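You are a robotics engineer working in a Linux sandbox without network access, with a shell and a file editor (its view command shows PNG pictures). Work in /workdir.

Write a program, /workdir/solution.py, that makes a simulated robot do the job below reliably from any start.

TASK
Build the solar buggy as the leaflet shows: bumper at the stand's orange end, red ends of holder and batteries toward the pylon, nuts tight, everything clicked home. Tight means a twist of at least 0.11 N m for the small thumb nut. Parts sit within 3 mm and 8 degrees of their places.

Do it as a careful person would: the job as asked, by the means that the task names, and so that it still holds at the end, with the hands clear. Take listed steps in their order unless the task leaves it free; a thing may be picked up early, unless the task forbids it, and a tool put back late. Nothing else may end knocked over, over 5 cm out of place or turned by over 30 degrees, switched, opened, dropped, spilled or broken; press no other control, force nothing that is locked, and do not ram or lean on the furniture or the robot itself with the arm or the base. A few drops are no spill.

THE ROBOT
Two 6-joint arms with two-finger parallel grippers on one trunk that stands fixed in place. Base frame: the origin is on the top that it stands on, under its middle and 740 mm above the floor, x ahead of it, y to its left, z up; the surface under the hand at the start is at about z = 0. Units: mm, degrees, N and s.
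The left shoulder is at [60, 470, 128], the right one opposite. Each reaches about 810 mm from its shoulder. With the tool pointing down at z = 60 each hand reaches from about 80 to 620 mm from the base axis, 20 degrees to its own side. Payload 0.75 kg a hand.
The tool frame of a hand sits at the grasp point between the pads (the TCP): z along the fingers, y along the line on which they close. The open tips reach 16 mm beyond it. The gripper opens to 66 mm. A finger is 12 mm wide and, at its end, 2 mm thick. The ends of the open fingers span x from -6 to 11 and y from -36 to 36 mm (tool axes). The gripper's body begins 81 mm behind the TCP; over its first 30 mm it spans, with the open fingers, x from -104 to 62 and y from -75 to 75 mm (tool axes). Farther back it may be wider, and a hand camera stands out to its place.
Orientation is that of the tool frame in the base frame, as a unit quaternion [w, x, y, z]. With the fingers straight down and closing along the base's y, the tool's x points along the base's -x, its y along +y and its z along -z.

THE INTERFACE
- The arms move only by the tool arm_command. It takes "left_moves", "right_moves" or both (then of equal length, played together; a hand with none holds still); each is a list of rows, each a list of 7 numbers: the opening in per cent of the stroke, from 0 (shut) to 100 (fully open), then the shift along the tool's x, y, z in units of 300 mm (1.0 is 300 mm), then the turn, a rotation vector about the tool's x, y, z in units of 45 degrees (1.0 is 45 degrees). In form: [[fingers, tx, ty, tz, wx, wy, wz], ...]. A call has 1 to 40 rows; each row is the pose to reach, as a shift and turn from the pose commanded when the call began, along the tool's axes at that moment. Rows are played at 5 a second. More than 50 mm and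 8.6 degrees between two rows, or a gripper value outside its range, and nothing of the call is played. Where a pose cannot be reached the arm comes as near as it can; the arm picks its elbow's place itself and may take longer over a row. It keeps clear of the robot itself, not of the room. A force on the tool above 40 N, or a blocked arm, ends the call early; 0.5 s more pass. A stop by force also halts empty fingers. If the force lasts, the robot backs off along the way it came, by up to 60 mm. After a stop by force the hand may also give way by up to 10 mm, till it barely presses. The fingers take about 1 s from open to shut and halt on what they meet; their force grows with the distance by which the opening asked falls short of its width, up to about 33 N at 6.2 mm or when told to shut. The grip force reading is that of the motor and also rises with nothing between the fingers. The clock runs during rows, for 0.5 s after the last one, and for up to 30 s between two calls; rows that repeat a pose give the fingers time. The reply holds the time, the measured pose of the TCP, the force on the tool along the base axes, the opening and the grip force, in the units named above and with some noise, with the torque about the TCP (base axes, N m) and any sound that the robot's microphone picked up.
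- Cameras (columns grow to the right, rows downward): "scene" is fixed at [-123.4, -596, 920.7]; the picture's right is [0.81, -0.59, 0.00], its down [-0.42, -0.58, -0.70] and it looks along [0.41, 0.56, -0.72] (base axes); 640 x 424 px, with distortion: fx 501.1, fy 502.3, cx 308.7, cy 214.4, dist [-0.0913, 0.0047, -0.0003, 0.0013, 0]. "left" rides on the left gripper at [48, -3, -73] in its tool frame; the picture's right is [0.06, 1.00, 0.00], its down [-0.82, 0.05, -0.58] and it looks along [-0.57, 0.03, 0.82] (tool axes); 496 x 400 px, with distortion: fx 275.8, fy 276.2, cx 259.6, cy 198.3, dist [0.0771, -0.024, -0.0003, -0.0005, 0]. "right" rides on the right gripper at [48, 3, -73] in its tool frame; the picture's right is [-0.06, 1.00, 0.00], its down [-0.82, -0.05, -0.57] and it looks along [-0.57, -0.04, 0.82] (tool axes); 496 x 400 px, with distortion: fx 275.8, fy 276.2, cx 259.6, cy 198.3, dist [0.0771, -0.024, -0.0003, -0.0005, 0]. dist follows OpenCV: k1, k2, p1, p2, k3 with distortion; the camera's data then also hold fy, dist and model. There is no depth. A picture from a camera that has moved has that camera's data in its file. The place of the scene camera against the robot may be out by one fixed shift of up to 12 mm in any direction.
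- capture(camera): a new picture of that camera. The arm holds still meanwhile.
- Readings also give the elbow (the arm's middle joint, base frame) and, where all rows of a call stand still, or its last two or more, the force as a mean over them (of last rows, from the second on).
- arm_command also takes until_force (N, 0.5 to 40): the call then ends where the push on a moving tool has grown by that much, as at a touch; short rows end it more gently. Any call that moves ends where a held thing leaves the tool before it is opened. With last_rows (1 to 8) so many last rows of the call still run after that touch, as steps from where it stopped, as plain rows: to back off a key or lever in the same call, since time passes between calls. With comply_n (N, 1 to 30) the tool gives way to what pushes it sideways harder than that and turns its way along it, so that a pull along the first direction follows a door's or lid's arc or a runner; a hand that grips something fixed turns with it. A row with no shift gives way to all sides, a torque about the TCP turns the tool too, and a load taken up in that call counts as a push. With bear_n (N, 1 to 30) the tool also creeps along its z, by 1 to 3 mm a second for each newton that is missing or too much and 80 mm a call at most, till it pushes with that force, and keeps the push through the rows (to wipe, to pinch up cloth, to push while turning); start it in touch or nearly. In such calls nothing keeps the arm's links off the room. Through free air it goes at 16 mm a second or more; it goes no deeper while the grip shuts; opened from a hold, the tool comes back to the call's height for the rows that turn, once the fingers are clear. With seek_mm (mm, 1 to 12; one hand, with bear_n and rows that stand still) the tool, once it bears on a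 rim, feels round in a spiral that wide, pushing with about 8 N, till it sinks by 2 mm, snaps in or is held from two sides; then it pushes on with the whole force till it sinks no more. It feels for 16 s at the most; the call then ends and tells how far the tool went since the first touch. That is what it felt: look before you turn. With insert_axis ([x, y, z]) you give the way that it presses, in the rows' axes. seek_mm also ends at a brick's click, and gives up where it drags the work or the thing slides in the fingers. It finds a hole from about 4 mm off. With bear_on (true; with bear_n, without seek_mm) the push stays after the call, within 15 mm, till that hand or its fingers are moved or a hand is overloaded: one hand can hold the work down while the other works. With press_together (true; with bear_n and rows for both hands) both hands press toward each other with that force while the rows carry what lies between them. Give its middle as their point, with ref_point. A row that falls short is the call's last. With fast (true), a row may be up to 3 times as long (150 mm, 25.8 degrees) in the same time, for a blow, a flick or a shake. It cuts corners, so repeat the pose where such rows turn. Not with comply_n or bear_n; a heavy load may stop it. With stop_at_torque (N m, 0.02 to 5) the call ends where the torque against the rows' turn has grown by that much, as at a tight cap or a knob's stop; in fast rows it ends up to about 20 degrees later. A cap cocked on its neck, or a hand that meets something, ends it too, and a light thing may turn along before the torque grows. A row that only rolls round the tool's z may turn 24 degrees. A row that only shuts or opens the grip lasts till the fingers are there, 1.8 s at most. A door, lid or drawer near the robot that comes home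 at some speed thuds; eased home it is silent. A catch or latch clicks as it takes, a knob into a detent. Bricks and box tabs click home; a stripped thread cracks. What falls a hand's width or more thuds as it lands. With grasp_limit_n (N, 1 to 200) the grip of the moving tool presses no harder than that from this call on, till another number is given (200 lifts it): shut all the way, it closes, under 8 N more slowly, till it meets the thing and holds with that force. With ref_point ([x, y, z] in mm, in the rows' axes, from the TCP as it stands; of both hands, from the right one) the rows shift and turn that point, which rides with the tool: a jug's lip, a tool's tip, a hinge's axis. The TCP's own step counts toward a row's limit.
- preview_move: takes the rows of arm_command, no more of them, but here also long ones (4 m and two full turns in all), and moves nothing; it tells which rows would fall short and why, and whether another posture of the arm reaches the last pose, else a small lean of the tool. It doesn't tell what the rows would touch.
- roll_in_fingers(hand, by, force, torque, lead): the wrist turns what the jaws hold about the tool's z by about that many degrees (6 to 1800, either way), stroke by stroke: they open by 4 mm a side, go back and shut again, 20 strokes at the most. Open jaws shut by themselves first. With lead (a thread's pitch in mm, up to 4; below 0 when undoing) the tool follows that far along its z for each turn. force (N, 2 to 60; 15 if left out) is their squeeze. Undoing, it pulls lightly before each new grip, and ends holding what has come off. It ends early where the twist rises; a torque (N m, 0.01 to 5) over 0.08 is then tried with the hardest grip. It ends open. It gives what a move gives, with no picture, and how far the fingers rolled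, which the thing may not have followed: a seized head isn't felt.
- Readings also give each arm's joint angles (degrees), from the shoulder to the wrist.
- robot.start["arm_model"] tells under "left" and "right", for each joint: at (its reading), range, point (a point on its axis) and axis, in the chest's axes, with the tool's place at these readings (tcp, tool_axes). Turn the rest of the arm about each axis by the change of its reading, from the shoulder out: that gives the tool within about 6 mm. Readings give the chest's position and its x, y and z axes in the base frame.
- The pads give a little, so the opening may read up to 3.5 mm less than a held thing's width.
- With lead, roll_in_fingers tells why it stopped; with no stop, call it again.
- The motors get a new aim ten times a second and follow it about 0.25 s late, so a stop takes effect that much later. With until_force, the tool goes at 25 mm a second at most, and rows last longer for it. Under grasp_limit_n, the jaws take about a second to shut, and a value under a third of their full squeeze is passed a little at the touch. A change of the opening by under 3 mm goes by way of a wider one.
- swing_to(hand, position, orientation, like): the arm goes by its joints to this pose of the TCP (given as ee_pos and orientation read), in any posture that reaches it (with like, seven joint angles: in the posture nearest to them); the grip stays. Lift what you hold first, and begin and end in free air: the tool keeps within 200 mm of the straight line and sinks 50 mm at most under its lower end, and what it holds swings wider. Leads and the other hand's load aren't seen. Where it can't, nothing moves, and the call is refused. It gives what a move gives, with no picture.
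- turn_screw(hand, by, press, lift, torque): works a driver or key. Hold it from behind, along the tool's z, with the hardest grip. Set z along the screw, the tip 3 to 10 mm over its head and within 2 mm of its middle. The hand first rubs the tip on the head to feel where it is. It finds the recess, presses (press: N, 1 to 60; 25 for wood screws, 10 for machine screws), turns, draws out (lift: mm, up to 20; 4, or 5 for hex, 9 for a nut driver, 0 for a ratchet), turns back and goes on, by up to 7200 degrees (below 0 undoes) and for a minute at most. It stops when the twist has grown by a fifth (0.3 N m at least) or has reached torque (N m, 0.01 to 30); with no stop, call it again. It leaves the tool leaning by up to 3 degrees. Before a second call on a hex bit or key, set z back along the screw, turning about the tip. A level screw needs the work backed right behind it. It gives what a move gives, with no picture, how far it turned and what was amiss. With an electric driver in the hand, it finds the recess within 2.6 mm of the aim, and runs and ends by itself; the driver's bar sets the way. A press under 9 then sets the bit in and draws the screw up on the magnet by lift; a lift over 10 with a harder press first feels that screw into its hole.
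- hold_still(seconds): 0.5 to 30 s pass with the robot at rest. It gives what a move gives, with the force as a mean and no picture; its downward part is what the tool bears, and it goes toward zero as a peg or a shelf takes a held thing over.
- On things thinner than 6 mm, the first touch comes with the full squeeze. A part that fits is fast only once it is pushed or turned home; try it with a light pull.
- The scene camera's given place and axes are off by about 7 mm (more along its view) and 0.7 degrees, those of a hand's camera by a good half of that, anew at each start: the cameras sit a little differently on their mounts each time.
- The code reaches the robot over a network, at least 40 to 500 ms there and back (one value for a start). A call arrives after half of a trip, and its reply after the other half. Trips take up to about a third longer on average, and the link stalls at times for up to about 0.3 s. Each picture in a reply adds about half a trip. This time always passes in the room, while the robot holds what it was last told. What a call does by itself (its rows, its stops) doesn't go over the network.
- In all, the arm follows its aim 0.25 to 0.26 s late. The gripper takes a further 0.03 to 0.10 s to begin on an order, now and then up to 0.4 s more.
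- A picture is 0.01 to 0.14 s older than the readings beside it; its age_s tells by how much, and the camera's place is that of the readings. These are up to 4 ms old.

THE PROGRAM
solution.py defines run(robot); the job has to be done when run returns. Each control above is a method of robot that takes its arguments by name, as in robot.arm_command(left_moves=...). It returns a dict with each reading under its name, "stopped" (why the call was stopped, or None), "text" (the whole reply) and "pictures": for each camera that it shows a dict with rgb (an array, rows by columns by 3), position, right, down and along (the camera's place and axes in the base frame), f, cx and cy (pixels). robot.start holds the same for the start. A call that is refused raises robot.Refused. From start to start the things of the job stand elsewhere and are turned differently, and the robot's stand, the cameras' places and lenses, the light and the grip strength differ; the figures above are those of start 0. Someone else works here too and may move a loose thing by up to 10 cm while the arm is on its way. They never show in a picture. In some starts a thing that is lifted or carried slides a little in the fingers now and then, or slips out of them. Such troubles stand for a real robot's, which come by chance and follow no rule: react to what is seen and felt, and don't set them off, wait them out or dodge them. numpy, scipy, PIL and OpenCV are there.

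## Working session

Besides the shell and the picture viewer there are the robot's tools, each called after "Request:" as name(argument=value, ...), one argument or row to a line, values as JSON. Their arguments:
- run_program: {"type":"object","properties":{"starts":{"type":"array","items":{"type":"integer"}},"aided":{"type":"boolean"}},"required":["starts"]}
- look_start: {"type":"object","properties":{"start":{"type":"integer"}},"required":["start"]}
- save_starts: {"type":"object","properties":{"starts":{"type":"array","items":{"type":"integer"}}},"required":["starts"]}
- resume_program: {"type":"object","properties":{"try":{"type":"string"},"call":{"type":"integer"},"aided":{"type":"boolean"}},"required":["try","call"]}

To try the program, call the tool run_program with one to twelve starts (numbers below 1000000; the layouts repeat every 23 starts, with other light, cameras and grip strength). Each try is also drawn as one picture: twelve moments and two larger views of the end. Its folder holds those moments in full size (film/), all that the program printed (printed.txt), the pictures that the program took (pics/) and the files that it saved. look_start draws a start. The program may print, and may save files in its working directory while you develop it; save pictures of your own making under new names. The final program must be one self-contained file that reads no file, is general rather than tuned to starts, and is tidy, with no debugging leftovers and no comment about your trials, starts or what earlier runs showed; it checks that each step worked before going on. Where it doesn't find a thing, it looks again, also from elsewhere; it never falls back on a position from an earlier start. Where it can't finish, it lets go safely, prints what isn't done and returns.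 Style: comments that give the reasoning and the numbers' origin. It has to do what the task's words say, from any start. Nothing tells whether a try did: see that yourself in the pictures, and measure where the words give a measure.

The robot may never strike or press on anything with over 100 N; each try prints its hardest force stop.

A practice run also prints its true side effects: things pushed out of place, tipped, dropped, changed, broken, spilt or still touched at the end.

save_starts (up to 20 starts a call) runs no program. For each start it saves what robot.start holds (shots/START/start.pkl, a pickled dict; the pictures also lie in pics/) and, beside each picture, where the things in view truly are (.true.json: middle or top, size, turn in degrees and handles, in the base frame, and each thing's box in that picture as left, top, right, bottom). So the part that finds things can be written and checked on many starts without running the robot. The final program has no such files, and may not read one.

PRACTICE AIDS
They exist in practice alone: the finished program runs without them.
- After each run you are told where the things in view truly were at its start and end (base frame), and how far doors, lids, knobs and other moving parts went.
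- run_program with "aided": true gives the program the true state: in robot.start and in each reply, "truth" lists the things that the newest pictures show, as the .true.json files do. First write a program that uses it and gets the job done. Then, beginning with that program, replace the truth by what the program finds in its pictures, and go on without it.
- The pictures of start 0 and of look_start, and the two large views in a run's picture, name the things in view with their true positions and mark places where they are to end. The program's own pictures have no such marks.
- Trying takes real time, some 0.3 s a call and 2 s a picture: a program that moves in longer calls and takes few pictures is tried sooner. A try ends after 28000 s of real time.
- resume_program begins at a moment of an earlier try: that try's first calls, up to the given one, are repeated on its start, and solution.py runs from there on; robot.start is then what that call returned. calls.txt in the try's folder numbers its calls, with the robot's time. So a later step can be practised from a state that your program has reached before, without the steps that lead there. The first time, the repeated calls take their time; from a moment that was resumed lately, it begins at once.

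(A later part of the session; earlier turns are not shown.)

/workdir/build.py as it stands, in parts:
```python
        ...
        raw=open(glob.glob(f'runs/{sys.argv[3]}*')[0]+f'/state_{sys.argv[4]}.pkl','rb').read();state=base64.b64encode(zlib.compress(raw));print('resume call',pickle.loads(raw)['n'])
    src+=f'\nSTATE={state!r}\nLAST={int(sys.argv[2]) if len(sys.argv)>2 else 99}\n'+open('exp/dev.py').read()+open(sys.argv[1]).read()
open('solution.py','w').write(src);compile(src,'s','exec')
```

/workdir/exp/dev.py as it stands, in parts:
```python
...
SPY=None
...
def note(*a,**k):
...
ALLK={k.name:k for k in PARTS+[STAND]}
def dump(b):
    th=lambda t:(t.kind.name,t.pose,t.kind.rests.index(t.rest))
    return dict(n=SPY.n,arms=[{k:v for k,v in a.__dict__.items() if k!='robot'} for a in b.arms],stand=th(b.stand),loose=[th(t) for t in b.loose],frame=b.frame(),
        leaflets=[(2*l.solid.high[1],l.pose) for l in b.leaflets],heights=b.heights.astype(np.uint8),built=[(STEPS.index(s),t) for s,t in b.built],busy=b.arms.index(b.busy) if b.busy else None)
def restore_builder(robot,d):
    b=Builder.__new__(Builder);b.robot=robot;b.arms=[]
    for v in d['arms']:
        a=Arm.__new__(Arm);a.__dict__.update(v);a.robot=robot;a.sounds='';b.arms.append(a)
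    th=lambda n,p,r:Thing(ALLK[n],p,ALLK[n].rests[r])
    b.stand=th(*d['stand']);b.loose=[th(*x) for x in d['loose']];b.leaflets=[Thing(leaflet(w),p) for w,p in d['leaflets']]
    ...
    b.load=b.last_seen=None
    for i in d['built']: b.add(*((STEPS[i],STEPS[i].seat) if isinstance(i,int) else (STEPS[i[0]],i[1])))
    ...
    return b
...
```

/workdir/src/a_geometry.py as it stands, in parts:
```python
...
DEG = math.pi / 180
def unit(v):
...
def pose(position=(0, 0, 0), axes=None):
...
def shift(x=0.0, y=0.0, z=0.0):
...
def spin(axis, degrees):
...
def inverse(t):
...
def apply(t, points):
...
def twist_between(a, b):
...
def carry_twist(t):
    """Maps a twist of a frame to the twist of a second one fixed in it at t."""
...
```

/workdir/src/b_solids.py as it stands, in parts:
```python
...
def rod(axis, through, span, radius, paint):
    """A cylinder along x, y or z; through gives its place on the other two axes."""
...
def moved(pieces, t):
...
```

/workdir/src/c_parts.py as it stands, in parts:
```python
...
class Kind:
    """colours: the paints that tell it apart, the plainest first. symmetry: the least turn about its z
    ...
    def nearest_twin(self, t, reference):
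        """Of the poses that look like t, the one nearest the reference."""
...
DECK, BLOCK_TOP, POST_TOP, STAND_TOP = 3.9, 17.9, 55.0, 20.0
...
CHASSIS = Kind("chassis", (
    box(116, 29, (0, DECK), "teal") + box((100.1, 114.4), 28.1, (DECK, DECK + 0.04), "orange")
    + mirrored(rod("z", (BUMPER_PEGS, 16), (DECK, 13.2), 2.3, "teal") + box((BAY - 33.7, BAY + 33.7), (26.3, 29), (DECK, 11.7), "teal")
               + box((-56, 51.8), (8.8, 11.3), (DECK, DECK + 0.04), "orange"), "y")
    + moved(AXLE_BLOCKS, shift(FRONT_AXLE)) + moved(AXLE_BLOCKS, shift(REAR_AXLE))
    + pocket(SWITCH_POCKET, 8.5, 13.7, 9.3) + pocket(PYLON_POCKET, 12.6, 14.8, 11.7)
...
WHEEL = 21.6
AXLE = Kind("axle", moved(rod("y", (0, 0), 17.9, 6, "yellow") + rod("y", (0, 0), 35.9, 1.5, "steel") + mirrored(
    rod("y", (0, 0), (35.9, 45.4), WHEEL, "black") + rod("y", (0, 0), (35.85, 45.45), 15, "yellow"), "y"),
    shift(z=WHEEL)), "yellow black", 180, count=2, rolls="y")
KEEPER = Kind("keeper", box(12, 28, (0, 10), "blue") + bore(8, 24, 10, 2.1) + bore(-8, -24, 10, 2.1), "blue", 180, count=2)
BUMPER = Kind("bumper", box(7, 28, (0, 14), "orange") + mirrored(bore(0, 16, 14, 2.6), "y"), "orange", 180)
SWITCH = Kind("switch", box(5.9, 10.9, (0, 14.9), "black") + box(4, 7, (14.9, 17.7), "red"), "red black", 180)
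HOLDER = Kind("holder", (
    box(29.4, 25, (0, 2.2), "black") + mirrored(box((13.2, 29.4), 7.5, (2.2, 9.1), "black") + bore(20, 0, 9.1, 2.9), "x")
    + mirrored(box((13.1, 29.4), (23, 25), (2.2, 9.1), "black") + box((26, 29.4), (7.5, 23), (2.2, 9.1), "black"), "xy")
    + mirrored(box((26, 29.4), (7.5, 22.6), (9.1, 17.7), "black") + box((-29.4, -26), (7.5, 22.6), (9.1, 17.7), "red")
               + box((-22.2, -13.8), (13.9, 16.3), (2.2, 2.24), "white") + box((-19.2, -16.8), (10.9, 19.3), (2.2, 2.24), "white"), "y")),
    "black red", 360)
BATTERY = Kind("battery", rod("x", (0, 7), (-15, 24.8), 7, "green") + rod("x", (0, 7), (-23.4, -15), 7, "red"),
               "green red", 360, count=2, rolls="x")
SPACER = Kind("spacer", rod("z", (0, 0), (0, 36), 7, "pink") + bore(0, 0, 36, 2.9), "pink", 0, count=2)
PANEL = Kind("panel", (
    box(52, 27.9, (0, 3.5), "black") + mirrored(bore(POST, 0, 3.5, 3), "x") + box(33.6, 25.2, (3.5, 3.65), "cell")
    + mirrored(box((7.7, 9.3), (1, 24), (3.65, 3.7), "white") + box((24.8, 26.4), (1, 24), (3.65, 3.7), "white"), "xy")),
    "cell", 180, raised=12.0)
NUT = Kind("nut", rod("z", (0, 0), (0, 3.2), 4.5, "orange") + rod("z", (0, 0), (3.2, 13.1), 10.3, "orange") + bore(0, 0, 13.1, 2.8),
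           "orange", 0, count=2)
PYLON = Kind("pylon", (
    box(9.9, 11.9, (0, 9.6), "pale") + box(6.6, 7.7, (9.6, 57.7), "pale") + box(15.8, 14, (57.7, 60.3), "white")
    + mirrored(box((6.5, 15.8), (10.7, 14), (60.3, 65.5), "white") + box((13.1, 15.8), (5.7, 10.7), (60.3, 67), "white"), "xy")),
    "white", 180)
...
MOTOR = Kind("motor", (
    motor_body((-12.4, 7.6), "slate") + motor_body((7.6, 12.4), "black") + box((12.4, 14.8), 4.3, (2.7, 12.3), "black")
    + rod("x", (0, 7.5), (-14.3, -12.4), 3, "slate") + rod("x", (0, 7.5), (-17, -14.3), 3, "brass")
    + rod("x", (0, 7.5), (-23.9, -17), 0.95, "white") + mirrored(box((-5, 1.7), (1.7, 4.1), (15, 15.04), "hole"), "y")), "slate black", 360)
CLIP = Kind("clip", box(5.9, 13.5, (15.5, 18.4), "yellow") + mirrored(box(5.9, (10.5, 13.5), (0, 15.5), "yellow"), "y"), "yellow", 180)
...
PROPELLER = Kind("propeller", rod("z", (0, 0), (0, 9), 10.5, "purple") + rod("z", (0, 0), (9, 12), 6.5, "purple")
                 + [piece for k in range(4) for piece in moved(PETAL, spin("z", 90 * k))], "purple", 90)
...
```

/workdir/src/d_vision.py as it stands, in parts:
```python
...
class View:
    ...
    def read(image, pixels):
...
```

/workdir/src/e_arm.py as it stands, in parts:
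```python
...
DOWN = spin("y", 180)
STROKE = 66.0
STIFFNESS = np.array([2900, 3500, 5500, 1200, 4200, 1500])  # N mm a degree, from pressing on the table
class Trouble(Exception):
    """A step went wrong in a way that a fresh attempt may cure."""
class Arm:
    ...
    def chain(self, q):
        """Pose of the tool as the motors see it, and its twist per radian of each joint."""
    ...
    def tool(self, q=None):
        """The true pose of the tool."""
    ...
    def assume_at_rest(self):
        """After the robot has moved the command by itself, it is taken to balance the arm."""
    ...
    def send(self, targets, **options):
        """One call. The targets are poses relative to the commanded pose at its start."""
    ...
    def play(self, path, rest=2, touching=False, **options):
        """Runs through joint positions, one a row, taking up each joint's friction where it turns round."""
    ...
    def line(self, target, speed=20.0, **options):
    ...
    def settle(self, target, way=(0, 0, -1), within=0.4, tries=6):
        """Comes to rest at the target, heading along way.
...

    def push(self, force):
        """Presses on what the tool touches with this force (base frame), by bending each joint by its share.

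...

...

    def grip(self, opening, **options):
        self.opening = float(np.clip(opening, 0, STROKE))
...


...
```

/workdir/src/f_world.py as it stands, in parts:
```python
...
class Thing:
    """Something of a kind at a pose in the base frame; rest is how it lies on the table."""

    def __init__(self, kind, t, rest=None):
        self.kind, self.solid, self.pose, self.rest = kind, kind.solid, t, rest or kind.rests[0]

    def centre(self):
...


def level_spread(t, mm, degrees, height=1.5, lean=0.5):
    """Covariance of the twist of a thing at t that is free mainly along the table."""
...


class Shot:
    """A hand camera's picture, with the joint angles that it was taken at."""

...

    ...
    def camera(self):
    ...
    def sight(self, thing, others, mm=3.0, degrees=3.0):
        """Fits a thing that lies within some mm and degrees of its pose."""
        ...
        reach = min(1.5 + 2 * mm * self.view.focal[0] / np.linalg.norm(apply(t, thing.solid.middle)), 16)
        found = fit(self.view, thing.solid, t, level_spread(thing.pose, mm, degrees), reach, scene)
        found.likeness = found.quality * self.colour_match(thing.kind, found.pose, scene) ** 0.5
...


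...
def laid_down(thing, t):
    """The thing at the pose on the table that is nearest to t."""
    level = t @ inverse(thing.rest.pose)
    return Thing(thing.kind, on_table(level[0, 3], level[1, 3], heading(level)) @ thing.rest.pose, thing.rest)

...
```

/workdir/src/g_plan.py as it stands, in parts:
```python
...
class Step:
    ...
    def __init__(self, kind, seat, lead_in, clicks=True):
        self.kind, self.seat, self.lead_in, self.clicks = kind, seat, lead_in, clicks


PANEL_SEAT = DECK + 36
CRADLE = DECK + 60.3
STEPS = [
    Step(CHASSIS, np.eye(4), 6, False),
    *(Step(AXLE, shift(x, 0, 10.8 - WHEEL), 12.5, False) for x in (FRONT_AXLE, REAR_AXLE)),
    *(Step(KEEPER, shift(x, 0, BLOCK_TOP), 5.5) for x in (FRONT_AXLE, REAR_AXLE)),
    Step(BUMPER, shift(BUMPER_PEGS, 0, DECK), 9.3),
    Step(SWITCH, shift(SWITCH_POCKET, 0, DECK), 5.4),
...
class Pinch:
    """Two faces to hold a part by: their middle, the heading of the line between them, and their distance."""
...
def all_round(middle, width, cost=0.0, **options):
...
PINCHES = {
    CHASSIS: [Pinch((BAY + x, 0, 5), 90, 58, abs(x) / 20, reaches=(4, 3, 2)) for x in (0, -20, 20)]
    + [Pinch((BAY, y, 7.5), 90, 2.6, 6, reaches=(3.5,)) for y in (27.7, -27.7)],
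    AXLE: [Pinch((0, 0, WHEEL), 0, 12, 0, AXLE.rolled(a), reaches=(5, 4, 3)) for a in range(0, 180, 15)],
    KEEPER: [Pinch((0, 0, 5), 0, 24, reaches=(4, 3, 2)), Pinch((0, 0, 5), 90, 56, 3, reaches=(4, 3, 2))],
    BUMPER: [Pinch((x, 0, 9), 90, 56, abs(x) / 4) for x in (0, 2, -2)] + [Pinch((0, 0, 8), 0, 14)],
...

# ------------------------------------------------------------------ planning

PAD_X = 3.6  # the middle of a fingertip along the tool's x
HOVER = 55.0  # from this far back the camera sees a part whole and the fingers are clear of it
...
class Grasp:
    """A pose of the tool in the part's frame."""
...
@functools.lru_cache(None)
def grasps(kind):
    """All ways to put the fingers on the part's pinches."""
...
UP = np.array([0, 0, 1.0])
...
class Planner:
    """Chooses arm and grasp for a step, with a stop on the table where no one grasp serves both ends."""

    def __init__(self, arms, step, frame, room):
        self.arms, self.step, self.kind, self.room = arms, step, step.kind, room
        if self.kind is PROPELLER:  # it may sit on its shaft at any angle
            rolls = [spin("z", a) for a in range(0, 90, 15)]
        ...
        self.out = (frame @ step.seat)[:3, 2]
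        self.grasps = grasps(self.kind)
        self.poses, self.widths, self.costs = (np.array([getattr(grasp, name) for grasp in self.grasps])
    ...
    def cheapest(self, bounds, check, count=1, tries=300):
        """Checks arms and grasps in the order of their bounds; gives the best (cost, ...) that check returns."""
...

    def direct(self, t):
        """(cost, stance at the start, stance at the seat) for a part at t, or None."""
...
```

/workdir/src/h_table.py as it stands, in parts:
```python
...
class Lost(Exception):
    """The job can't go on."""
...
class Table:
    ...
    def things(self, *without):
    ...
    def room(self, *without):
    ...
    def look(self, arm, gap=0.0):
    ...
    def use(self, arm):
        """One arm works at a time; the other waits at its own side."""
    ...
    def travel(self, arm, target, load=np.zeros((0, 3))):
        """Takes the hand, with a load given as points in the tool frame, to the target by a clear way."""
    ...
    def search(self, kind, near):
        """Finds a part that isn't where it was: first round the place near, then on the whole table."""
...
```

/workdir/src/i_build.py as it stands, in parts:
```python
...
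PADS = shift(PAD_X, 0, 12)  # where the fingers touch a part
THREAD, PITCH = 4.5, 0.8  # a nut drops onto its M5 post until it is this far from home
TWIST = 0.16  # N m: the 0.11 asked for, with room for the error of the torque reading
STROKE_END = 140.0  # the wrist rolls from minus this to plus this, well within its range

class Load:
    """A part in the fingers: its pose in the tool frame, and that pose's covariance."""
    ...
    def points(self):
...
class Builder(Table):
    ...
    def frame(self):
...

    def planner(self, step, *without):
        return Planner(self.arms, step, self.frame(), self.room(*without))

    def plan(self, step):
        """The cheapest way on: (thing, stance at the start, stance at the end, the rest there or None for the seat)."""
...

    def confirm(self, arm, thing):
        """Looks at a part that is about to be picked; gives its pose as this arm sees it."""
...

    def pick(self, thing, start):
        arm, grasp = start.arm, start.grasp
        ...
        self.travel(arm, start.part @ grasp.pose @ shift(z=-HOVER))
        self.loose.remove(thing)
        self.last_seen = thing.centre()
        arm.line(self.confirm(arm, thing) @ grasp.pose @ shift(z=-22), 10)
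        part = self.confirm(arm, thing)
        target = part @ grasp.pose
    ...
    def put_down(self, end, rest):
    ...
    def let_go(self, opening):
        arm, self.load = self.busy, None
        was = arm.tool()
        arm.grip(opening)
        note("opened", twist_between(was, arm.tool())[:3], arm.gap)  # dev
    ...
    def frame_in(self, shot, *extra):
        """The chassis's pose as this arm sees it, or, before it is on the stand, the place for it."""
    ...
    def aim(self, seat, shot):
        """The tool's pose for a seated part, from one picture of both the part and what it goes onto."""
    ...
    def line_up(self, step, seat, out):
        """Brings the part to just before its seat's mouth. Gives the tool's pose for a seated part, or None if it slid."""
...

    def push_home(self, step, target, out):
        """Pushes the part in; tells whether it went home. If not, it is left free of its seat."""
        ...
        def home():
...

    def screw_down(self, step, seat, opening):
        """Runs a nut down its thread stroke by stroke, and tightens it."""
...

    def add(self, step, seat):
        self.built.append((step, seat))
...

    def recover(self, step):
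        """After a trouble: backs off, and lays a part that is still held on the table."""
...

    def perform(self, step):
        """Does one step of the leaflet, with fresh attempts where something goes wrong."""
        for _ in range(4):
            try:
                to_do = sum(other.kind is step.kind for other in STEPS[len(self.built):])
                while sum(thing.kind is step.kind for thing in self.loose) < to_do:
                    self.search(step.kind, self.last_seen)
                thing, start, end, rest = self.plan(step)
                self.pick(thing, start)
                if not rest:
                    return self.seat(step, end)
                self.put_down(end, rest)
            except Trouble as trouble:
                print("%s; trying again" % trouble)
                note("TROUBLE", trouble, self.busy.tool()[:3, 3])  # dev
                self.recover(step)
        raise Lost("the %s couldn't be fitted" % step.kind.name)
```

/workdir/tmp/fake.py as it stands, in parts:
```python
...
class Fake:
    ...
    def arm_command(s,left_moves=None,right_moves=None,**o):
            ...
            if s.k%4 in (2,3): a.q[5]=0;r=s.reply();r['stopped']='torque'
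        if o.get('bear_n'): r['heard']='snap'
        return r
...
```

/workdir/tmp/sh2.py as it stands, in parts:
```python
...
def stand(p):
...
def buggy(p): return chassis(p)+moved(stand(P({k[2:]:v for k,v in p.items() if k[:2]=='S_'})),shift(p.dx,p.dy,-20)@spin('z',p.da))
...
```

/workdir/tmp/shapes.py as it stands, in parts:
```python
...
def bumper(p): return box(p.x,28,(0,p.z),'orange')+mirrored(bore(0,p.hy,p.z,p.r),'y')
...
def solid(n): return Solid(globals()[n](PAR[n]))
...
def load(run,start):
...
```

```bash
cd /workdir; python3 - <<'E'
import re
s=open('src/c_parts.py').read()
old=s[s.index('BATTERY = Kind'):s.index('SPACER = Kind')]
new='''BATTERY = Kind("battery", (
    rod("x", (0, 7), (-15.1, 25.2), 7, "green") + rod("x", (0, 7), (-23.7, -15.1), 7, "red") + rod("x", (0, 7), (-24.1, -23.7), 6.7, "green")
    + rod("x", (0, 7), (25.2, 25.24), 6.8, "steel") + rod("x", (0, 7), (-24.14, -24.1), 4.3, "steel")
    + rod("x", (0, 7), (-25.1, -24.1), 2.5, "steel")), "green red", 360, count=2, rolls="x")
'''
open('src/c_parts.py','w').write(s.replace(old,new))
import json,glob,collections
N=collections.defaultdict(list)
for f in glob.glob('shots/*/pics/*.true.json')+glob.glob('shots/*/*.true.json'):
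    d=json.load(open(f))
    for t in (d if isinstance(d,list) else d['things']): N[t['name']].append((f.split('/')[1],t))
for n,v in N.items(): print(n,len(set(k for k,_ in v)),v[0][1].get('size'),v[0][1].get('foot_top_z'),[k for k in v[0][1] if k not in('name','centre','size','yaw','tilt','foot_top_z','box')])
E
cat tmp/map.py; cat tmp/x7.py; tail -30 tmp/x6.log | cut -c1-260
```

```text
buggy chassis 20 [232.0, 58.0, 55.0] [0.0, 55.0] []
wheel axle 20 [44.0, 91.0, 43.0] [0.0, 43.0] []
panel spacer 20 [14.0, 14.0, 36.0] [0.0, 36.0] []
roof panel 20 [104.0, 56.0, 4.0] [12.0, 16.0] []
buggy motor 19 [20.0, 15.0, 40.0] [0.0, 15.0] []
axle keeper 20 [24.0, 56.0, 10.0] [0.0, 10.0] []
bumper 19 [14.0, 56.0, 14.0] [0.0, 14.0] []
twin cell holder 20 [59.0, 50.0, 18.0] [0.0, 18.0] []
solar battery 20 [50.0, 14.0, 14.0] [0.0, 14.0] []
switch block 20 [12.0, 22.0, 18.0] [0.0, 18.0] []
small thumb nut 20 [21.0, 21.0, 13.0] [0.0, 13.0] []
motor pylon 5 [32.0, 28.0, 67.0] [0.0, 67.0] []
from x6 import *
def topmap(things,L,H,S=0.62,marks=(),paths=()):
    W,Hh=int(1150*S),int(760*S);im=np.full((Hh,W,3),235,np.uint8)
    px=lambda p:np.c_[(620-np.asarray(p)[...,1].ravel())*S,(780-np.asarray(p)[...,0].ravel())*S].round().astype(np.int32)
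    for x,y in zip(GRID_X[H>0],GRID_Y[H>0]): cv2.circle(im,tuple(px([x,y])[0].tolist()),1,(150,150,150),-1)
    for l in L:
        w=l.solid.high[1];cv2.polylines(im,[px(apply(l.pose,[(0,-w,0),(0,w,0),(150,w,0),(150,-w,0)]))],True,(0,0,0),1)
    for t in things:
        for c,p in sorted(zip(apply(t.pose,t.solid.corners).reshape(-1,8,3),t.solid.paints),key=lambda e:e[0][:,2].max()):
            cv2.fillConvexPoly(im,cv2.convexHull(px(c)),list(PAINTS.values())[p][::-1])
    for s in (1,-1): cv2.circle(im,tuple(px([60,470*s])[0].tolist()),int(70*S),(0,0,0),1)
    for m in marks: cv2.circle(im,tuple(px(m)[0].tolist()),int(45*S),(0,0,255),1)
    for p in paths: cv2.polylines(im,[px(p)],False,(255,0,0),1)
    return im
if __name__=='__main__':
    ims=[]
    bad={1:[(601,246),(665,308)],4:[(675,192)],7:[(647,344)],17:[(629,176),'bumper'],11:['bumper'],14:['battery'],15:['battery'],2:['propeller'],5:['propeller'],10:['propeller'],12:['propeller'],13:['propeller']}
    for k,ms in bad.items():
        arms,things,L,_=world(k)
        marks=[m for m in ms if not isinstance(m,str)]+[t.centre()[:2] for t in things if t.kind.name in ms]
        im=topmap(things,L,CH[k][4],0.42,marks);cv2.putText(im,str(k),(3,16),0,0.6,(0,0,255),2);ims.append(im)
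    mont(ims,'m.png',3)
from x6 import *
def diag(k,name,which=None):
    arms,things,L,H=world(k);stand=things[0];frame=stand.pose@shift(z=STAND_TOP)
    i=[s.kind.name for s in STEPS].index(name)
    for i in [j for j,s in enumerate(STEPS) if s.kind.name==name]:
        step=STEPS[i];built=[Thing(s.kind,frame@s.seat) for s in STEPS[:i]];done={s.kind for s in STEPS[:i+1]}
        room=Room([stand,ROBOT]+L+built+[t for t in things[1:] if t.kind not in done],H)
        P=Planner(arms,step,frame,room)
        txt=f'{k} {name} stand {stand.pose[:2,3].round()} ends:'
        for a in (0,1):
            ks=[j for j in np.argsort(P.seat_costs[a].min(0)) if np.isfinite(P.seat_costs[a,:,j].min()) and P.grasps[j].fits][:150]
            ok=[P.end(a,j) for j in ks];ok=[o for o in ok if o]
            txt+=f' {arms[a].name} {len(ks)}->{len(ok)}'
            if name=='propeller':
                tools=(P.seats[:,None]@P.poses).reshape(-1,4,4);m=np.minimum(*(arms[a].margin(arms[a].roughly(tools@shift(z=-b))) for b in (0,HOVER)));j=m.argmax()
                txt+=f' margin {m[j]:.0f} q {(arms[a].roughly(tools[j])/DEG).round()} {(arms[a].roughly(tools[j]@shift(z=-HOVER))/DEG).round()} clr {room.hand_clearance(tools[j],25,30):.0f}'
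            elif ks and not ok:
                txt+=' best clear %.2f'%max(room.widest_opening(P.seats[P.seat_costs[a,:,j].argmin()]@P.grasps[j].pose,P.grasps[j].width)[1] for j in ks)
        print(txt)
        if name!='propeller':
          for th in [t for t in things if t.kind is step.kind]:
            B=P.bounds(th.pose);txt=f'    at {th.pose[:2,3].round()}'
            for a in (0,1):
                ks=[j for j in np.argsort(B[a]) if np.isfinite(B[a,j]) and P.grasps[j].fits][:300]
                cl=[room.widest_opening(th.pose@P.grasps[j].pose,P.grasps[j].width)[1] for j in ks]
                txt+=f' {arms[a].name} {len(ks)} clear {sum(c>.5 for c in cl)} ok {sum(bool(stance(arms[a],P.grasps[j],th.pose,room)) for j in ks)}'
            print(txt)
for k in (2,5,10,12,13,0,3,8):diag(k,'propeller')
for k,n in ((11,'bumper'),(17,'bumper'),(14,'battery'),(15,'battery'),(1,'battery'),(1,'keeper'),(7,'keeper'),(17,'keeper'),(4,'holder')):diag(k,n)
1 23 [337.  -9.]  cha:r7 axl:r2 axl:l3 kee:r1 kee:NO(601,246) bum:l25>r15 swi:r14 hol:l2 bat:l9 bat:NO(665,308) spa:r1 spa:r3 pan:r3 nut:r1 nut:r11>l1 pyl:r7 mot:r10 cli:r7 pro:r13>l3
0 29 [334. -12.]  cha:r3 axl:r3 axl:l5 kee:l11>r1 kee:l14>l1 bum:l26>r15 swi:r4 hol:l13>r2 bat:l8 bat:l21>r10 spa:r1 spa:r6 pan:r2 nut:r1 nut:r11>l1 pyl:r6 mot:r9 cli:l2 pro:r12>l3
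2 25 [289. -10.]  cha:l4 axl:r13 axl:l5 kee:r8 kee:l18>l1 bum:l26>r15 swi:r9 hol:l2 bat:l8 bat:l11 spa:r2 spa:r2 pan:r1 nut:r1 nut:r12>l1 pyl:r3 mot:r5 cli:r4 pro:NO(465,-387)
3 25 [338. -64.]  cha:r3 axl:r3 axl:l4 kee:l11>r1 kee:l1 bum:l26>r15 swi:r3 hol:l13 bat:l18>r8 bat:l19>r8 spa:r2 spa:r3 pan:r1 nut:r1 nut:r2 pyl:r3 mot:r5 cli:r11 pro:r12>l3
4 22 [344. -59.]  cha:r7 axl:r2 axl:l4 kee:l11>r1 kee:l3 bum:l25>r15 swi:r3 hol:NO(675,192) bat:l18>r8 bat:l21>r8 spa:r1 spa:r2 pan:r1 nut:r1 nut:r2 pyl:r3 mot:r5 cli:r3 pro:r12>l3
5 16 [337.  38.]  cha:l5 axl:r2 axl:l3 kee:l8 kee:l1 bum:l25>r15 swi:r3 hol:l2 bat:l8 bat:l9 spa:r2 spa:r7 pan:r3 nut:r3 nut:r11>l1 pyl:r14 mot:r16 cli:r15 pro:NO(504,-266)
7 16 [335.  43.]  cha:l3 axl:r3 axl:l4 kee:l8 kee:NO(647,344) bum:l25>r14 swi:r3 hol:l2 bat:l8 bat:l8 spa:r2 spa:r7 pan:r3 nut:r3 nut:r11>l1 pyl:r14 mot:r18 cli:r14 pro:r13>l3
6 23 [ 284. -107.]  cha:r3 axl:r2 axl:r4 kee:l11>r1 kee:l1 bum:r22 swi:r5 hol:l12>r2 bat:r8 bat:l18>r8 spa:r1 spa:r2 pan:r1 nut:r2 nut:r13>r1 pyl:r1 mot:r4 cli:r1 pro:r15>l3
9 22 [337. -10.]  cha:r7 axl:r3 axl:l4 kee:r1 kee:l14>l1 bum:l26>r15 swi:r3 hol:l2 bat:l10 bat:l35>r11 spa:r1 spa:l1 pan:r2 nut:r1 nut:r11>l1 pyl:r7 mot:r9 cli:r7 pro:r13>l3
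8 29 [ 291. -112.]  cha:r3 axl:r2 axl:l4 kee:r1 kee:l2 bum:r24 swi:r23>r3 hol:l12>r2 bat:l18>r8 bat:l18>r8 spa:r1 spa:r3 pan:r1 nut:r1 nut:r2 pyl:r2 mot:r3 cli:r1 pro:r13>l3
10 16 [287.  44.]  cha:l3 axl:r2 axl:l3 kee:l4 kee:l2 bum:l26>r15 swi:r3 hol:l2 bat:l8 bat:l10 spa:r1 spa:r7 pan:r3 nut:r2 nut:r11>l1 pyl:r7 mot:r10 cli:r8 pro:NO(159,-330)
11 19 [340. -12.]  cha:l12 axl:r2 axl:l5 kee:r7 kee:l1 bum:NO(312,206) swi:r3 hol:l2 bat:l9 bat:l21>r13 spa:r1 spa:l1 pan:r2 nut:r1 nut:r11>l1 pyl:r8 mot:r9 cli:r9 pro:r12>l3
12 15 [337.  -9.]  cha:r7 axl:r3 axl:l4 kee:l11>r1 kee:l1 bum:l26>r15 swi:r3 hol:l2 bat:l11 bat:l26>r12 spa:r1 spa:r3 pan:r2 nut:r1 nut:r11>l1 pyl:r7 mot:r9 cli:r7 pro:NO(532,-314)
13 18 [285. -62.]  cha:r3 axl:r3 axl:l4 kee:r1 kee:l1 bum:l27>r15 swi:r3 hol:l4 bat:l9 bat:l21>r8 spa:r2 spa:r1 pan:r1 nut:r1 nut:r13>r1 pyl:r2 mot:r4 cli:r2 pro:NO(215,-411)
14 21 [285.  39.]  cha:l3 axl:r2 axl:l3 kee:l4 kee:l1 bum:l26>r15 swi:r4 hol:l16>l2 bat:l11 bat:NO(433,374) spa:r1 spa:l2 pan:r3 nut:r2 nut:l2 pyl:r7 mot:l9 cli:r17>l1 pro:r14>l4
15 20 [336. -58.]  cha:r6 axl:r2 axl:l5 kee:r1 kee:l1 bum:l25>r15 swi:r3 hol:l7 bat:l18>r9 bat:NO(394,8) spa:r1 spa:r1 pan:r2 nut:r1 nut:r14>r2 pyl:r3 mot:r5 cli:r3 pro:r13>l3
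16 24 [293. -61.]  cha:r3 axl:r10 axl:l7 kee:r8 kee:l1 bum:l26>r15 swi:r14>r3 hol:l5 bat:r8 bat:l18>r8 spa:r2 spa:r1 pan:r1 nut:r1 nut:r2 pyl:r2 mot:r4 cli:r2 pro:r13>l3
17 22 [333. -63.]  cha:r6 axl:r2 axl:l4 kee:l12>r1 kee:NO(629,176) bum:NO(279,303) swi:r3 hol:l12 bat:l18>r8 bat:l19>r8 spa:r1 spa:r1 pan:r1 nut:r1 nut:r2 pyl:r3 mot:r5 cli:r15>r3 pro:r13>l3
19 15 [346.  40.]  cha:l6 axl:r2 axl:l4 kee:l8 kee:l1 bum:l27>r14 swi:r3 hol:l2 bat:l8 bat:l9 spa:l2 spa:r7 pan:r4 nut:r5 nut:r12>l1 pyl:r14 mot:r16 cli:r14 pro:r13>l3
18 23 [341. -65.]  cha:r4 axl:r2 axl:l4 kee:l11>r1 kee:l1 bum:l26>r15 swi:r6 hol:l12 bat:l18>r8 bat:l30>r8 spa:r2 spa:r3 pan:r1 nut:r1 nut:r3 pyl:r3 mot:r5 cli:r3 pro:r12>l2
```

```bash
cd /workdir; cp -r src tmp/src_w6; python3 - <<'E'
def sub(f,a,b,cnt=1):
    s=open(f).read();assert s.count(a)>=1,(f,a);open(f,'w').write(s.replace(a,b) if cnt==0 else s.replace(a,b,cnt))
def between(f,a,b,new):
    s=open(f).read();i=s.index(a);j=s.index(b,i) if b else len(s);open(f,'w').write(s[:i]+new+s[j:])
f='src/e_arm.py'
between(f,'    def push(self, force):','    def grip(self','''    def bend(self, force):
        """By how much the command has to lead each joint to press with a force (base frame)."""
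        t, rows = self.chain(self.q)
        return rows[:3].T @ (force @ t[:3, :3]) / STIFFNESS * DEG

    def push(self, force):
        """Presses on what the tool touches. A command that merely lay deeper would push sideways too."""
        bend = self.bend(force)
        self.play([self.q + bend * share for share in (0.4, 0.55, 0.7, 0.85, 1)], rest=3, touching=True)

    def relax(self):
        """Takes the push off, so that the hand stays where it is when it lets go."""
        self.sliding = np.zeros(6)
        self.play([self.q], rest=1)

    def seek(self, force, way, reach):
        """Feels so many mm around for a hole while it pushes along way (base frame)."""
        self.send([np.eye(4)] * 12, bear_n=force, seek_mm=reach, insert_axis=[float(v) for v in way @ self.tool()[:3, :3]])
        self.assume_at_rest()
        self.aim += self.bend(-self.force)

    def wrist(self):
        """The last joint's angle in degrees, counted about the tool's z."""
        return self._senses[5] * self.q[5] / DEG

    def roll(self, angle, rate, **options):
        """Turns the last joint alone to such an angle, by up to rate degrees a row. Tells whether it was stopped."""
        by = angle - self._senses[5] * self.aim[5] / DEG
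        rows = math.ceil(abs(by) / rate + 1e-6)
        self.aim[5] = self._senses[5] * angle * DEG
        return bool(self.send([spin("z", by * (k + 1) / rows) for k in range(rows)], **options)["stopped"])

''')
f='src/g_plan.py'
sub(f,'''

# ------------------------------------------------------------------ planning''','''# Where the fingertips press a part home that stands in its seat's mouth. They straddle the switch's rocker.
TOUCH = {"reaches": (-0.4,), "leans": (0,)}
PRESSES = {kind: all_round((0, 0, z), 0, **TOUCH) for kind, z in (
    (CHASSIS, DECK), (AXLE, WHEEL + 6), (KEEPER, 10), (BUMPER, 14), (HOLDER, 2.2), (BATTERY, 14), (PANEL, 3.7),
    (PYLON, 60.3), (MOTOR, 15), (CLIP, 18.4), (PROPELLER, 12))}
PRESSES.update({SWITCH: [Pinch((0, 0, 14.9), 90, 16, **TOUCH)], SPACER: all_round((0, 0, 36), 9, **TOUCH)})


# ------------------------------------------------------------------ planning''')
between(f,'def grasps(kind):','UP = np','''def grasps(kind, pressing=False):
    """All ways to put the fingers on the part's pinches, or on the place to press it."""
    # A nut has to sit on the axis that the hand rolls about.
    x = 0 if kind is NUT else -PAD_X
    return [Grasp(kind, pinch, pinch.frame @ spin("y", lean) @ DOWN @ spin("z", flip) @ shift(x, 0, reach - 16),
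                  pinch.cost + 0.4 * (pinch.reaches[0] - reach))
            for pinch in (PRESSES if pressing else PINCHES)[kind]
            for lean in pinch.leans for flip in (0, 180) for reach in pinch.reaches]


''')
sub(f,'def __init__(self, arms, step, frame, room):','def __init__(self, arms, step, frame, room, pressing=False):')
sub(f,'''        if self.kind is PROPELLER:  # it may sit''','''        if pressing:
            rolls = [np.eye(4)]
        elif self.kind is PROPELLER:  # it may sit''')
sub(f,'self.grasps = grasps(self.kind)','self.grasps = grasps(self.kind, pressing)')
sub(f,'''    def direct(self, t):''','''    def ending(self):
        """The best stance at the seat, or None."""
        def check(a, k):
            return self.end(a, k) and (self.costs[k] + self.end(a, k).cost, self.end(a, k))
        return next((end for _, end in self.cheapest(self.costs + self.seat_costs.min(1), check)), None)

    def direct(self, t):''')
f='src/i_build.py'
sub(f,'''    def planner(self, step, *without):
        return Planner(self.arms, step, self.frame(), self.room(*without))''','''    def planner(self, step, *without, pressing=False):
        return Planner(self.arms, step, self.frame(), self.room(*without), pressing)''')
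sub(f,'''        was = arm.tool()
        arm.grip(opening)''','''        arm.relax()
        was = arm.tool()
        arm.grip(opening)''')
between(f,'    def push_home(self','    def screw_down','''    def insert(self, step, target, out):
        """Pushes the held part toward its seat, and gives how far from it the hand has stopped (0 at a click)."""
        arm = self.load.arm
        arm.sounds = ""

        def short():
            return 0.0 if "snap" in arm.sounds else (arm.tool()[:3, 3] - target[:3, 3]) @ out
        arm.line(pose(max(step.lead_in - 6, -1.0) * out) @ target, 2, touching=True)
        note("in", arm.tool()[:3, 3] - target[:3, 3], arm.force, arm.gap, arm.sounds)  # dev
        if not step.has_entered(short()):
            arm.seek(14, -out, 3)
            note("sought", arm.tool()[:3, 3] - target[:3, 3], arm.force, arm.gap, arm.sounds)  # dev
        if step.has_entered(short()) and short() > step.depth + 1:
            arm.line(pose((step.depth - 1 - short()) * out) @ arm.tool(), 3, touching=True)
            note("moved", arm.tool()[:3, 3] - target[:3, 3], arm.force, arm.sounds)  # dev
        if step.has_entered(short()) and step.clicks and "snap" not in arm.sounds:
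            arm.push(-CLICK_FORCE * press_direction(out))
            note("pressed", arm.tool()[:3, 3] - target[:3, 3], arm.force, arm.gap, arm.sounds)  # dev
        return short()

''')
between(f,'    def screw_down','    def add(self','''    def screw_down(self, seat, end):
        """Runs a nut down its thread stroke by stroke, and tightens it."""
        arm, hold, left = end.arm, end.grasp.pose, THREAD
        self.load = None
        arm.relax()
        for _ in range(16):
            arm.grip(end.opening)
            arm.roll(-STROKE_END, 23)
            shot = self.look(arm)
            nut = shift(z=max(left, 0)) @ seat
            post = self.frame_in(shot, Thing(NUT, self.frame() @ nut))
            own = shot.sight(Thing(NUT, post @ nut), self.things(), 1.5, 1)  # dev
            note("nut", left, own.quality, (inverse(post @ seat) @ shot.camera() @ own.pose)[:3, 3], arm.tool()[:3, 3] - (post @ seat @ hold)[:3, 3], [(t["centre"], t["yaw"]) for t in SPY.truth if "nut" in t["name"] and t["centre"][2] > 50])  # dev
            post = NUT.nearest_twin(post @ seat, arm.tool() @ inverse(hold))
            arm.settle(shift(z=1.5) @ post @ hold, within=0.5)
            # With a light grip the fingers slip before a fast stroke can strain the thread.
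            arm.grip(0, grasp_limit_n=10)
            stopped = arm.roll(STROKE_END, 15, stop_at_torque=0.07)
            left -= PITCH * (arm.wrist() + STROKE_END) / 360
            note("stroke", stopped, arm.wrist(), arm.gap, arm.tool()[:3, 3] - (post @ hold)[:3, 3])  # dev
            if stopped and arm.wrist() < STROKE_END - 40:
                arm.grip(0, grasp_limit_n=200)
                before = arm.wrist()
                tight = arm.roll(min(before + 100, STROKE_END), 2.6, stop_at_torque=TWIST)
                note("tighten", tight, arm.wrist() - before, arm.force)  # dev
                if tight:
                    return
        raise Lost("a nut turns without getting tight")

    def seat(self, step, end):
        """Takes the held part into its seat's mouth and lets go. Tells whether it is home."""
        load, arm = self.load, self.load.arm
        seat, out = inverse(self.frame()) @ end.part, (self.frame() @ step.seat)[:3, 2]
        ready = pose((step.lead_in + 25) * out) @ end.part
        self.travel(arm, ready @ inverse(load.pose), load.points())
        for _ in range(4):
            target = self.line_up(step, seat, out)
            short = np.inf if target is None else self.insert(step, target, out)
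            if step.has_entered(short):
                break
            arm.line(ready @ inverse(load.pose), 5)
        else:
            raise Trouble("the %s won't go into its place" % step.kind.name)
        if step.kind is NUT:
            self.screw_down(seat, end)
        # A part that has entered is never pulled back: its catch might hold and lift the whole buggy.
        self.let_go(end.opening)
        if step.kind is NUT or "snap" in arm.sounds or not step.clicks and short < 1.3:
            return self.add(step, seat, arm)
        self.loose.append(Thing(step.kind, pose(max(short, 0) * out) @ end.part, None))
        return False

    def in_mouth(self, step, thing):
        """The seat (in the chassis's frame) whose mouth the part stands in, or None."""
        seat = step.kind.nearest_twin(self.frame() @ step.seat, thing.pose)
        out, off = (self.frame() @ step.seat)[:3, 2], thing.centre() - apply(seat, thing.solid.middle)
        if (np.linalg.norm(np.cross(off, out)) < 3.5 and -3 < off @ out < step.lead_in
                and np.linalg.norm(twist_between(seat, thing.pose)[3:]) < 14 * DEG):
            return inverse(self.frame()) @ seat

    def finish(self, step, thing, seat):
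        """Brings a part home that stands in its seat's mouth, with the fingertips. Tells whether it is home."""
        end, out = self.planner(step, thing, pressing=step.kind is not NUT).ending(), (self.frame() @ step.seat)[:3, 2]
        if not end:
            raise Trouble("there is no room to press the %s" % step.kind.name)
        arm, hold = end.arm, inverse(self.frame()) @ end.part @ end.grasp.pose
        self.use(arm)
        arm.opening = end.opening
        high = (thing.centre() - apply(self.frame() @ seat, thing.solid.middle)) @ out
        self.travel(arm, pose((high + 35) * out) @ self.frame() @ hold)
        self.take_up(thing)
        shot = self.look(arm)
        self.confirm(shot, thing)
        target, arm.sounds = self.frame_in(shot, thing) @ hold, ""
        if step.kind is NUT:
            arm.line(pose(THREAD * out) @ target, 6)
            self.screw_down(seat, end)
            self.let_go(end.opening)
            return self.add(step, seat, arm)
        arm.opening = end.grasp.width
        arm.settle(pose((high + 6) * out) @ target, -out)
        arm.line(pose(-1.5 * out) @ target, 2, touching=True)
        for force in (CLICK_FORCE, 2 * CLICK_FORCE) if step.clicks else (7,):
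            if "snap" not in arm.sounds:
                arm.push(-force * press_direction(out))
                note("tips", force, arm.tool()[:3, 3] - target[:3, 3], arm.force, arm.sounds)  # dev
        short = (arm.tool()[:3, 3] - target[:3, 3]) @ out
        arm.relax()
        arm.line(pose(40 * out) @ target, 8)
        arm.grip(STROKE / 2)
        if "snap" in arm.sounds or short < 1.5:
            return self.add(step, seat, arm)
        self.loose.append(Thing(step.kind, pose(short * out) @ self.frame() @ seat, None))
        return False

''')
between(f,'    def add(self','    def recover','''    def add(self, step, seat, arm=None):
        """Takes a part for built in, and sees where the buggy has come to stand."""
        self.built.append((step, seat))
        pieces = [piece for done, t in self.built for piece in moved(done.kind.pieces, t)]
        self.buggy = Thing(Kind("buggy", pieces, "teal", 360, raised=STAND_TOP), self.frame())
        if arm:
            self.buggy.pose = laid_down(self.buggy, self.frame_in(self.look(arm))).pose
        return True

''')
between(f,'    def perform(self',None,'''    def perform(self, step):
        """Does one step of the leaflet, with fresh attempts where something goes wrong."""
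        done, pressed = len(self.built) + 1, 0
        for _ in range(5):
            try:
                to_do = sum(other.kind is step.kind for other in STEPS[len(self.built):])
                while sum(thing.kind is step.kind for thing in self.loose) < to_do:
                    self.search(step.kind, self.last_seen)
                entered = [(thing, self.in_mouth(step, thing)) for thing in self.loose if thing.kind is step.kind]
                entered = [pair for pair in entered if pair[1] is not None]
                if entered and pressed < 2:
                    pressed += 1
                    self.finish(step, *entered[0])
                else:
                    pressed = 0
                    thing, start, end, rest = self.plan(step)
                    self.pick(thing, start)
                    self.put_down(end, rest) if rest else self.seat(step, end)
            except Trouble as trouble:
                print("%s; trying again" % trouble)
                note("TROUBLE", trouble, self.busy.tool()[:3, 3])  # dev
                self.recover(step)
            if len(self.built) == done:
                return
        raise Lost("the %s couldn't be fitted" % step.kind.name)
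''')
between(f,'    def confirm(self','    def pick(self','''    def take_up(self, thing):
        """From here on the part counts as missing until it is built in or laid down."""
        self.loose.remove(thing)
        self.last_seen = thing.centre()

    def confirm(self, shot, thing):
        """Checks a part that is about to be touched; gives its pose as this arm sees it."""
        found = shot.sight(thing, self.things(), 2, 3)
        seen = shot.camera() @ found.pose
        note("hover", found.quality, found.likeness, found.runs, (seen - thing.pose)[:3, 3], shot=shot, thing=thing.pose)  # dev
        if found.quality < (0.53 if thing.rest else 0.45):
            raise Trouble("the %s isn't where it was" % thing.kind.name)
        thing.pose = laid_down(thing, seen).pose
        return pose(seen[:3, 3], thing.pose[:3, :3])

''')
sub(f,'''        self.loose.remove(thing)
        self.last_seen = thing.centre()
        arm.line(self.confirm(arm, thing) @ grasp.pose @ shift(z=-22), 10)
        part = self.confirm(arm, thing)''','''        self.take_up(thing)
        arm.line(self.confirm(self.look(arm), thing) @ grasp.pose @ shift(z=-22), 10)
        part = self.confirm(self.look(arm), thing)''')
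sub(f,'''THREAD, PITCH = 4.5, 0.8  # a nut drops onto its M5 post until it is this far from home
''','''PITCH = 0.8  # of the posts' M5 thread
CLICK_FORCE = 14.0  # N: the catches take 6 to 14
''')
sub(f,'''class Load:''','''def press_direction(out):
    """A level push on the propeller's shaft would tip the buggy, so it is aimed down toward the bumper."""
    return unit(out + 0.3 * UP)


class Load:''')
f='src/g_plan.py'
sub(f,'''        self.kind, self.seat, self.lead_in, self.clicks = kind, seat, lead_in, clicks

''','''        self.kind, self.seat, self.lead_in, self.clicks = kind, seat, lead_in, clicks
        self.depth = THREAD if kind is NUT else 0.0

    def has_entered(self, short):
        return short < self.lead_in - 2.5

''')
sub(f,'PANEL_SEAT = DECK + 36','THREAD = 4.5  # a nut drops onto its post until it is this far from home\nPANEL_SEAT = DECK + 36')
f='src/f_world.py'
sub(f,'''    """Something of a kind at a pose in the base frame; rest is how it lies on the table."""

    def __init__(self, kind, t, rest=None):
        self.kind, self.solid, self.pose, self.rest = kind, kind.solid, t, rest or kind.rests[0]
''','''    """Something of a kind at a pose in the base frame; rest is how it lies on the table, or None if it doesn't."""

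    def __init__(self, kind, t, rest="upright"):
        self.kind, self.solid, self.pose = kind, kind.solid, t
        self.rest = kind.rests[0] if rest == "upright" else rest

    def spread(self, mm, degrees):
        """Covariance of its twist: on the table it is free mainly along that."""
        if self.rest:
            turned = carry_twist(pose(axes=self.pose[:3, :3]))
            return turned @ spread([mm, mm, 1.5], [0.5, 0.5, degrees]) @ turned.T
        centred = carry_twist(pose(-self.solid.middle))
        return centred @ spread(mm, degrees) @ centred.T
''')
between(f,'def level_spread','class Shot','')
sub(f,'level_spread(thing.pose, mm, degrees)','thing.spread(mm, degrees)')
sub(f,'''    """The thing at the pose on the table that is nearest to t."""
''','''    """The thing at the pose nearest to t that its rest allows."""
    if not thing.rest:
        return Thing(thing.kind, t, None)
''')
f='exp/dev.py'
sub(f,'t.kind.rests.index(t.rest))','t.kind.rests.index(t.rest) if t.rest else None)')
sub(f,'ALLK[n].rests[r])','None if r is None else ALLK[n].rests[r])')
E
cat exp/steps.py; sed -i "s/if o.get('bear_n'): r\['heard'\]='snap'/s.m=getattr(s,'m',0)+(len(rows)==8)\n        if len(rows)==8 and s.m%3==0: r['heard']='snap'/" tmp/fake.py; python3 build.py exp/steps.py 99; cd tmp; export OMP_NUM_THREADS=1; time python3 dry.py 9 2>&1 | cut -c1-160 | tail -30; grep -E "TROUBLE|tips|=====" /tmp/log.txt | cut -c1-100
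```

```text
def run(robot):
    try:
        b=begin(robot)
        for step in STEPS[len(b.built):LAST]:
            note('=====',len(b.built),step.kind.name,'t',round(SPY.t),'real',round(time.time()-SPY.t0))
            b.perform(step);save(len(b.built))
    except Exception:
        note(traceback.format_exc()[-900:]);pickle.dump(SPY.recs,open('recs.pkl','wb'))
16
0 Traceback (most recent call last):
  File "<string>", line 2217, in run
  File "<string>", line 2212, in begin
  File "/workdir/tmp/dry.py", line 9, in survey
    for a in self.arms:a.glide(a.solve(G['hand_pose'](a,*G['PARK'])))
                       ~~~~~~~^^^^^^^^^^^^^^^^^^^^^^^^^^^^^^^^^^^^^^^
  File "<string>", line 875, in glide
  File "<string>", line 862, in play
  File "<string>", line 841, in send
  File "<string>", line 2172, in call
  File "/workdir/tmp/dry.py", line 19, in ac
    r=oc(**k)
  File "/workdir/tmp/fake.py", line 33, in arm_command
                       ~~~~~~~^^^^^^^^^^^^^^^^^^^^^^^^^^^^^^^^^^^^^^^
  File "<string>", line 875, in glide
  File "<string>", line 862, in play
  File "<string>", line 841, in send
  File "<string>", line 2172, in call
  File "/workdir/tmp/dry.py", line 19, in ac
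    r=oc(**k)
  File "/workdir/tmp/fake.py", line 33, in arm_command
    s.m=getattr(s,'m',0)+(len(rows)==8)
                          ~~~^^^^^^
TypeError: object of type 'NoneType' has no len()

 1 3
real	0m1.125s
user	0m0.671s
sys	0m0.215s
```

```bash
cd /workdir; sed -i "s/len(rows)==8/len(left_moves or right_moves)==8/g" tmp/fake.py; cd tmp; export OMP_NUM_THREADS=1; time python3 dry.py 9 2>&1 | cut -c1-160 | tail -22; grep -E "TROUBLE|tips|=====" /tmp/log.txt | cut -c1-100 | tail -20
```

```text
465
626 Traceback (most recent call last):
  File "<string>", line 2220, in run
  File "<string>", line 2151, in perform
  File "<string>", line 1894, in plan
Lost: no way to bring the propeller to its place

618 base 0.80 100 [0. 0. 0.] [0. 0. 0.]
621 base 0.80 100 [0. 0. 0.] [0. 0. 0.]
621 off [ 0.06 10.5  -0.01] [0. 0. 0.]
622 in [-0.07  0.45  0.02] [0 0 0] 20 
623 pressed [-8.05 -6.3  -3.12] [0 0 0] 20 
625 opened [0. 0. 0.] 33.00
626 Traceback (most recent call last):
  File "<string>", line 2220, in run
  File "<string>", line 2151, in perform
  File "<string>", line 1894, in plan
Lost: no way to bring the propeller to its place

 482 1224
24 ===== 1 axle t 44 real 1
47 ===== 2 axle t 88 real 6
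72 ===== 3 keeper t 139 real 9
104 ===== 4 keeper t 208 real 11
147 ===== 5 bumper t 288 real 13
198 ===== 6 switch t 381 real 23
224 tips 14.00 [ -3.75  -5.64 -21.54] [0 0 0] snap
228 ===== 7 holder t 435 real 24
260 tips 14.00 [ -3.66  -6.37 -25.15] [0 0 0] snap
264 ===== 8 battery t 511 real 28
288 ===== 9 battery t 563 real 40
339 ===== 10 spacer t 656 real 60
359 ===== 11 spacer t 692 real 61
380 ===== 12 panel t 733 real 62
402 ===== 13 nut t 777 real 62
439 ===== 14 nut t 852 real 63
499 ===== 15 pylon t 974 real 64
524 ===== 16 motor t 1023 real 65
546 ===== 17 clip t 1060 real 66
581 ===== 18 propeller t 1133 real 68
real	1m13.119s
user	1m10.754s
sys	0m0.135s
```

```bash
cd /workdir; python3 build.py exp/steps.py 99 026_start9 14
```

```text
resume call 531
```

Request:
resume_program(
  try="026_start9",
  call=531,
  aided=true,
)

```text
start 9: the program ran to its end; ended at 1728 s after 254 calls; force stops 0; side effects: none; picture: runs/028_start9/film.png
truly, at the start (base frame, mm): buggy chassis middle [455.0, -10.0, 28.0], turned -90.0 degrees; wheel axle middle [175.0, 138.0, 22.0], turned -105.0 degrees; wheel axle middle [503.0, 166.0, 22.0], turned 173.0 degrees; panel spacer middle [527.0, -308.0, 18.0], turned -2.0 degrees; panel spacer middle [263.0, 145.0, 18.0], turned 54.0 degrees; roof panel middle [500.0, -220.0, 14.0], turned -89.0 degrees; buggy motor middle [411.0, -290.0, 8.0], turned 175.0 degrees; axle keeper middle [232.0, -75.0, 5.0], turned 109.0 degrees; axle keeper middle [391.0, 328.0, 5.0], turned 90.0 degrees; bumper middle [336.0, 263.0, 7.0], turned -24.0 degrees; twin cell holder middle [423.0, 175.0, 9.0], turned 111.0 degrees; solar battery middle [392.0, 89.0, 7.0], turned -50.0 degrees; solar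 battery middle [561.0, 360.0, 7.0], turned 114.0 degrees; switch block middle [177.0, -204.0, 9.0], turned 19.0 degrees; small thumb nut middle [226.0, -127.0, 7.0], turned -153.0 degrees; small thumb nut middle [273.0, -160.0, 7.0], turned -153.0 degrees
truly, at the end (base frame, mm): buggy chassis middle [335.0, -10.0, 48.0], turned -90.0 degrees; wheel axle middle [335.0, -97.0, 31.0], turned 90.0 degrees; wheel axle middle [334.0, 86.0, 31.0], turned -90.0 degrees; panel spacer middle [335.0, -51.0, 42.0], turned 127.0 degrees; roof panel middle [335.0, -9.0, 62.0], turned -90.0 degrees; buggy motor middle [334.0, 61.0, 92.0], turned -180.0 degrees; axle keeper middle [335.0, -96.0, 43.0], turned 90.0 degrees; axle keeper middle [335.0, 86.0, 43.0], turned 91.0 degrees; bumper middle [335.0, -118.0, 31.0], turned -90.0 degrees; twin cell holder middle [335.0, -8.0, 33.0], turned -91.0 degrees; solar battery middle [320.0, -8.0, 34.0], turned -90.0 degrees; switch block middle [335.0, -71.0, 33.0], turned 90.0 degrees; small thumb nut middle [335.0, -50.0, 70.0], turned -10.0 degrees; small thumb nut middle [335.0, 34.0, 70.0], turned 94.0 degrees; motor pylon middle [335.0, 58.0, 58.0], turned 90.0 degrees; saddle clip middle [335.0, 58.0, 94.0], turned 92.0 degrees
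```

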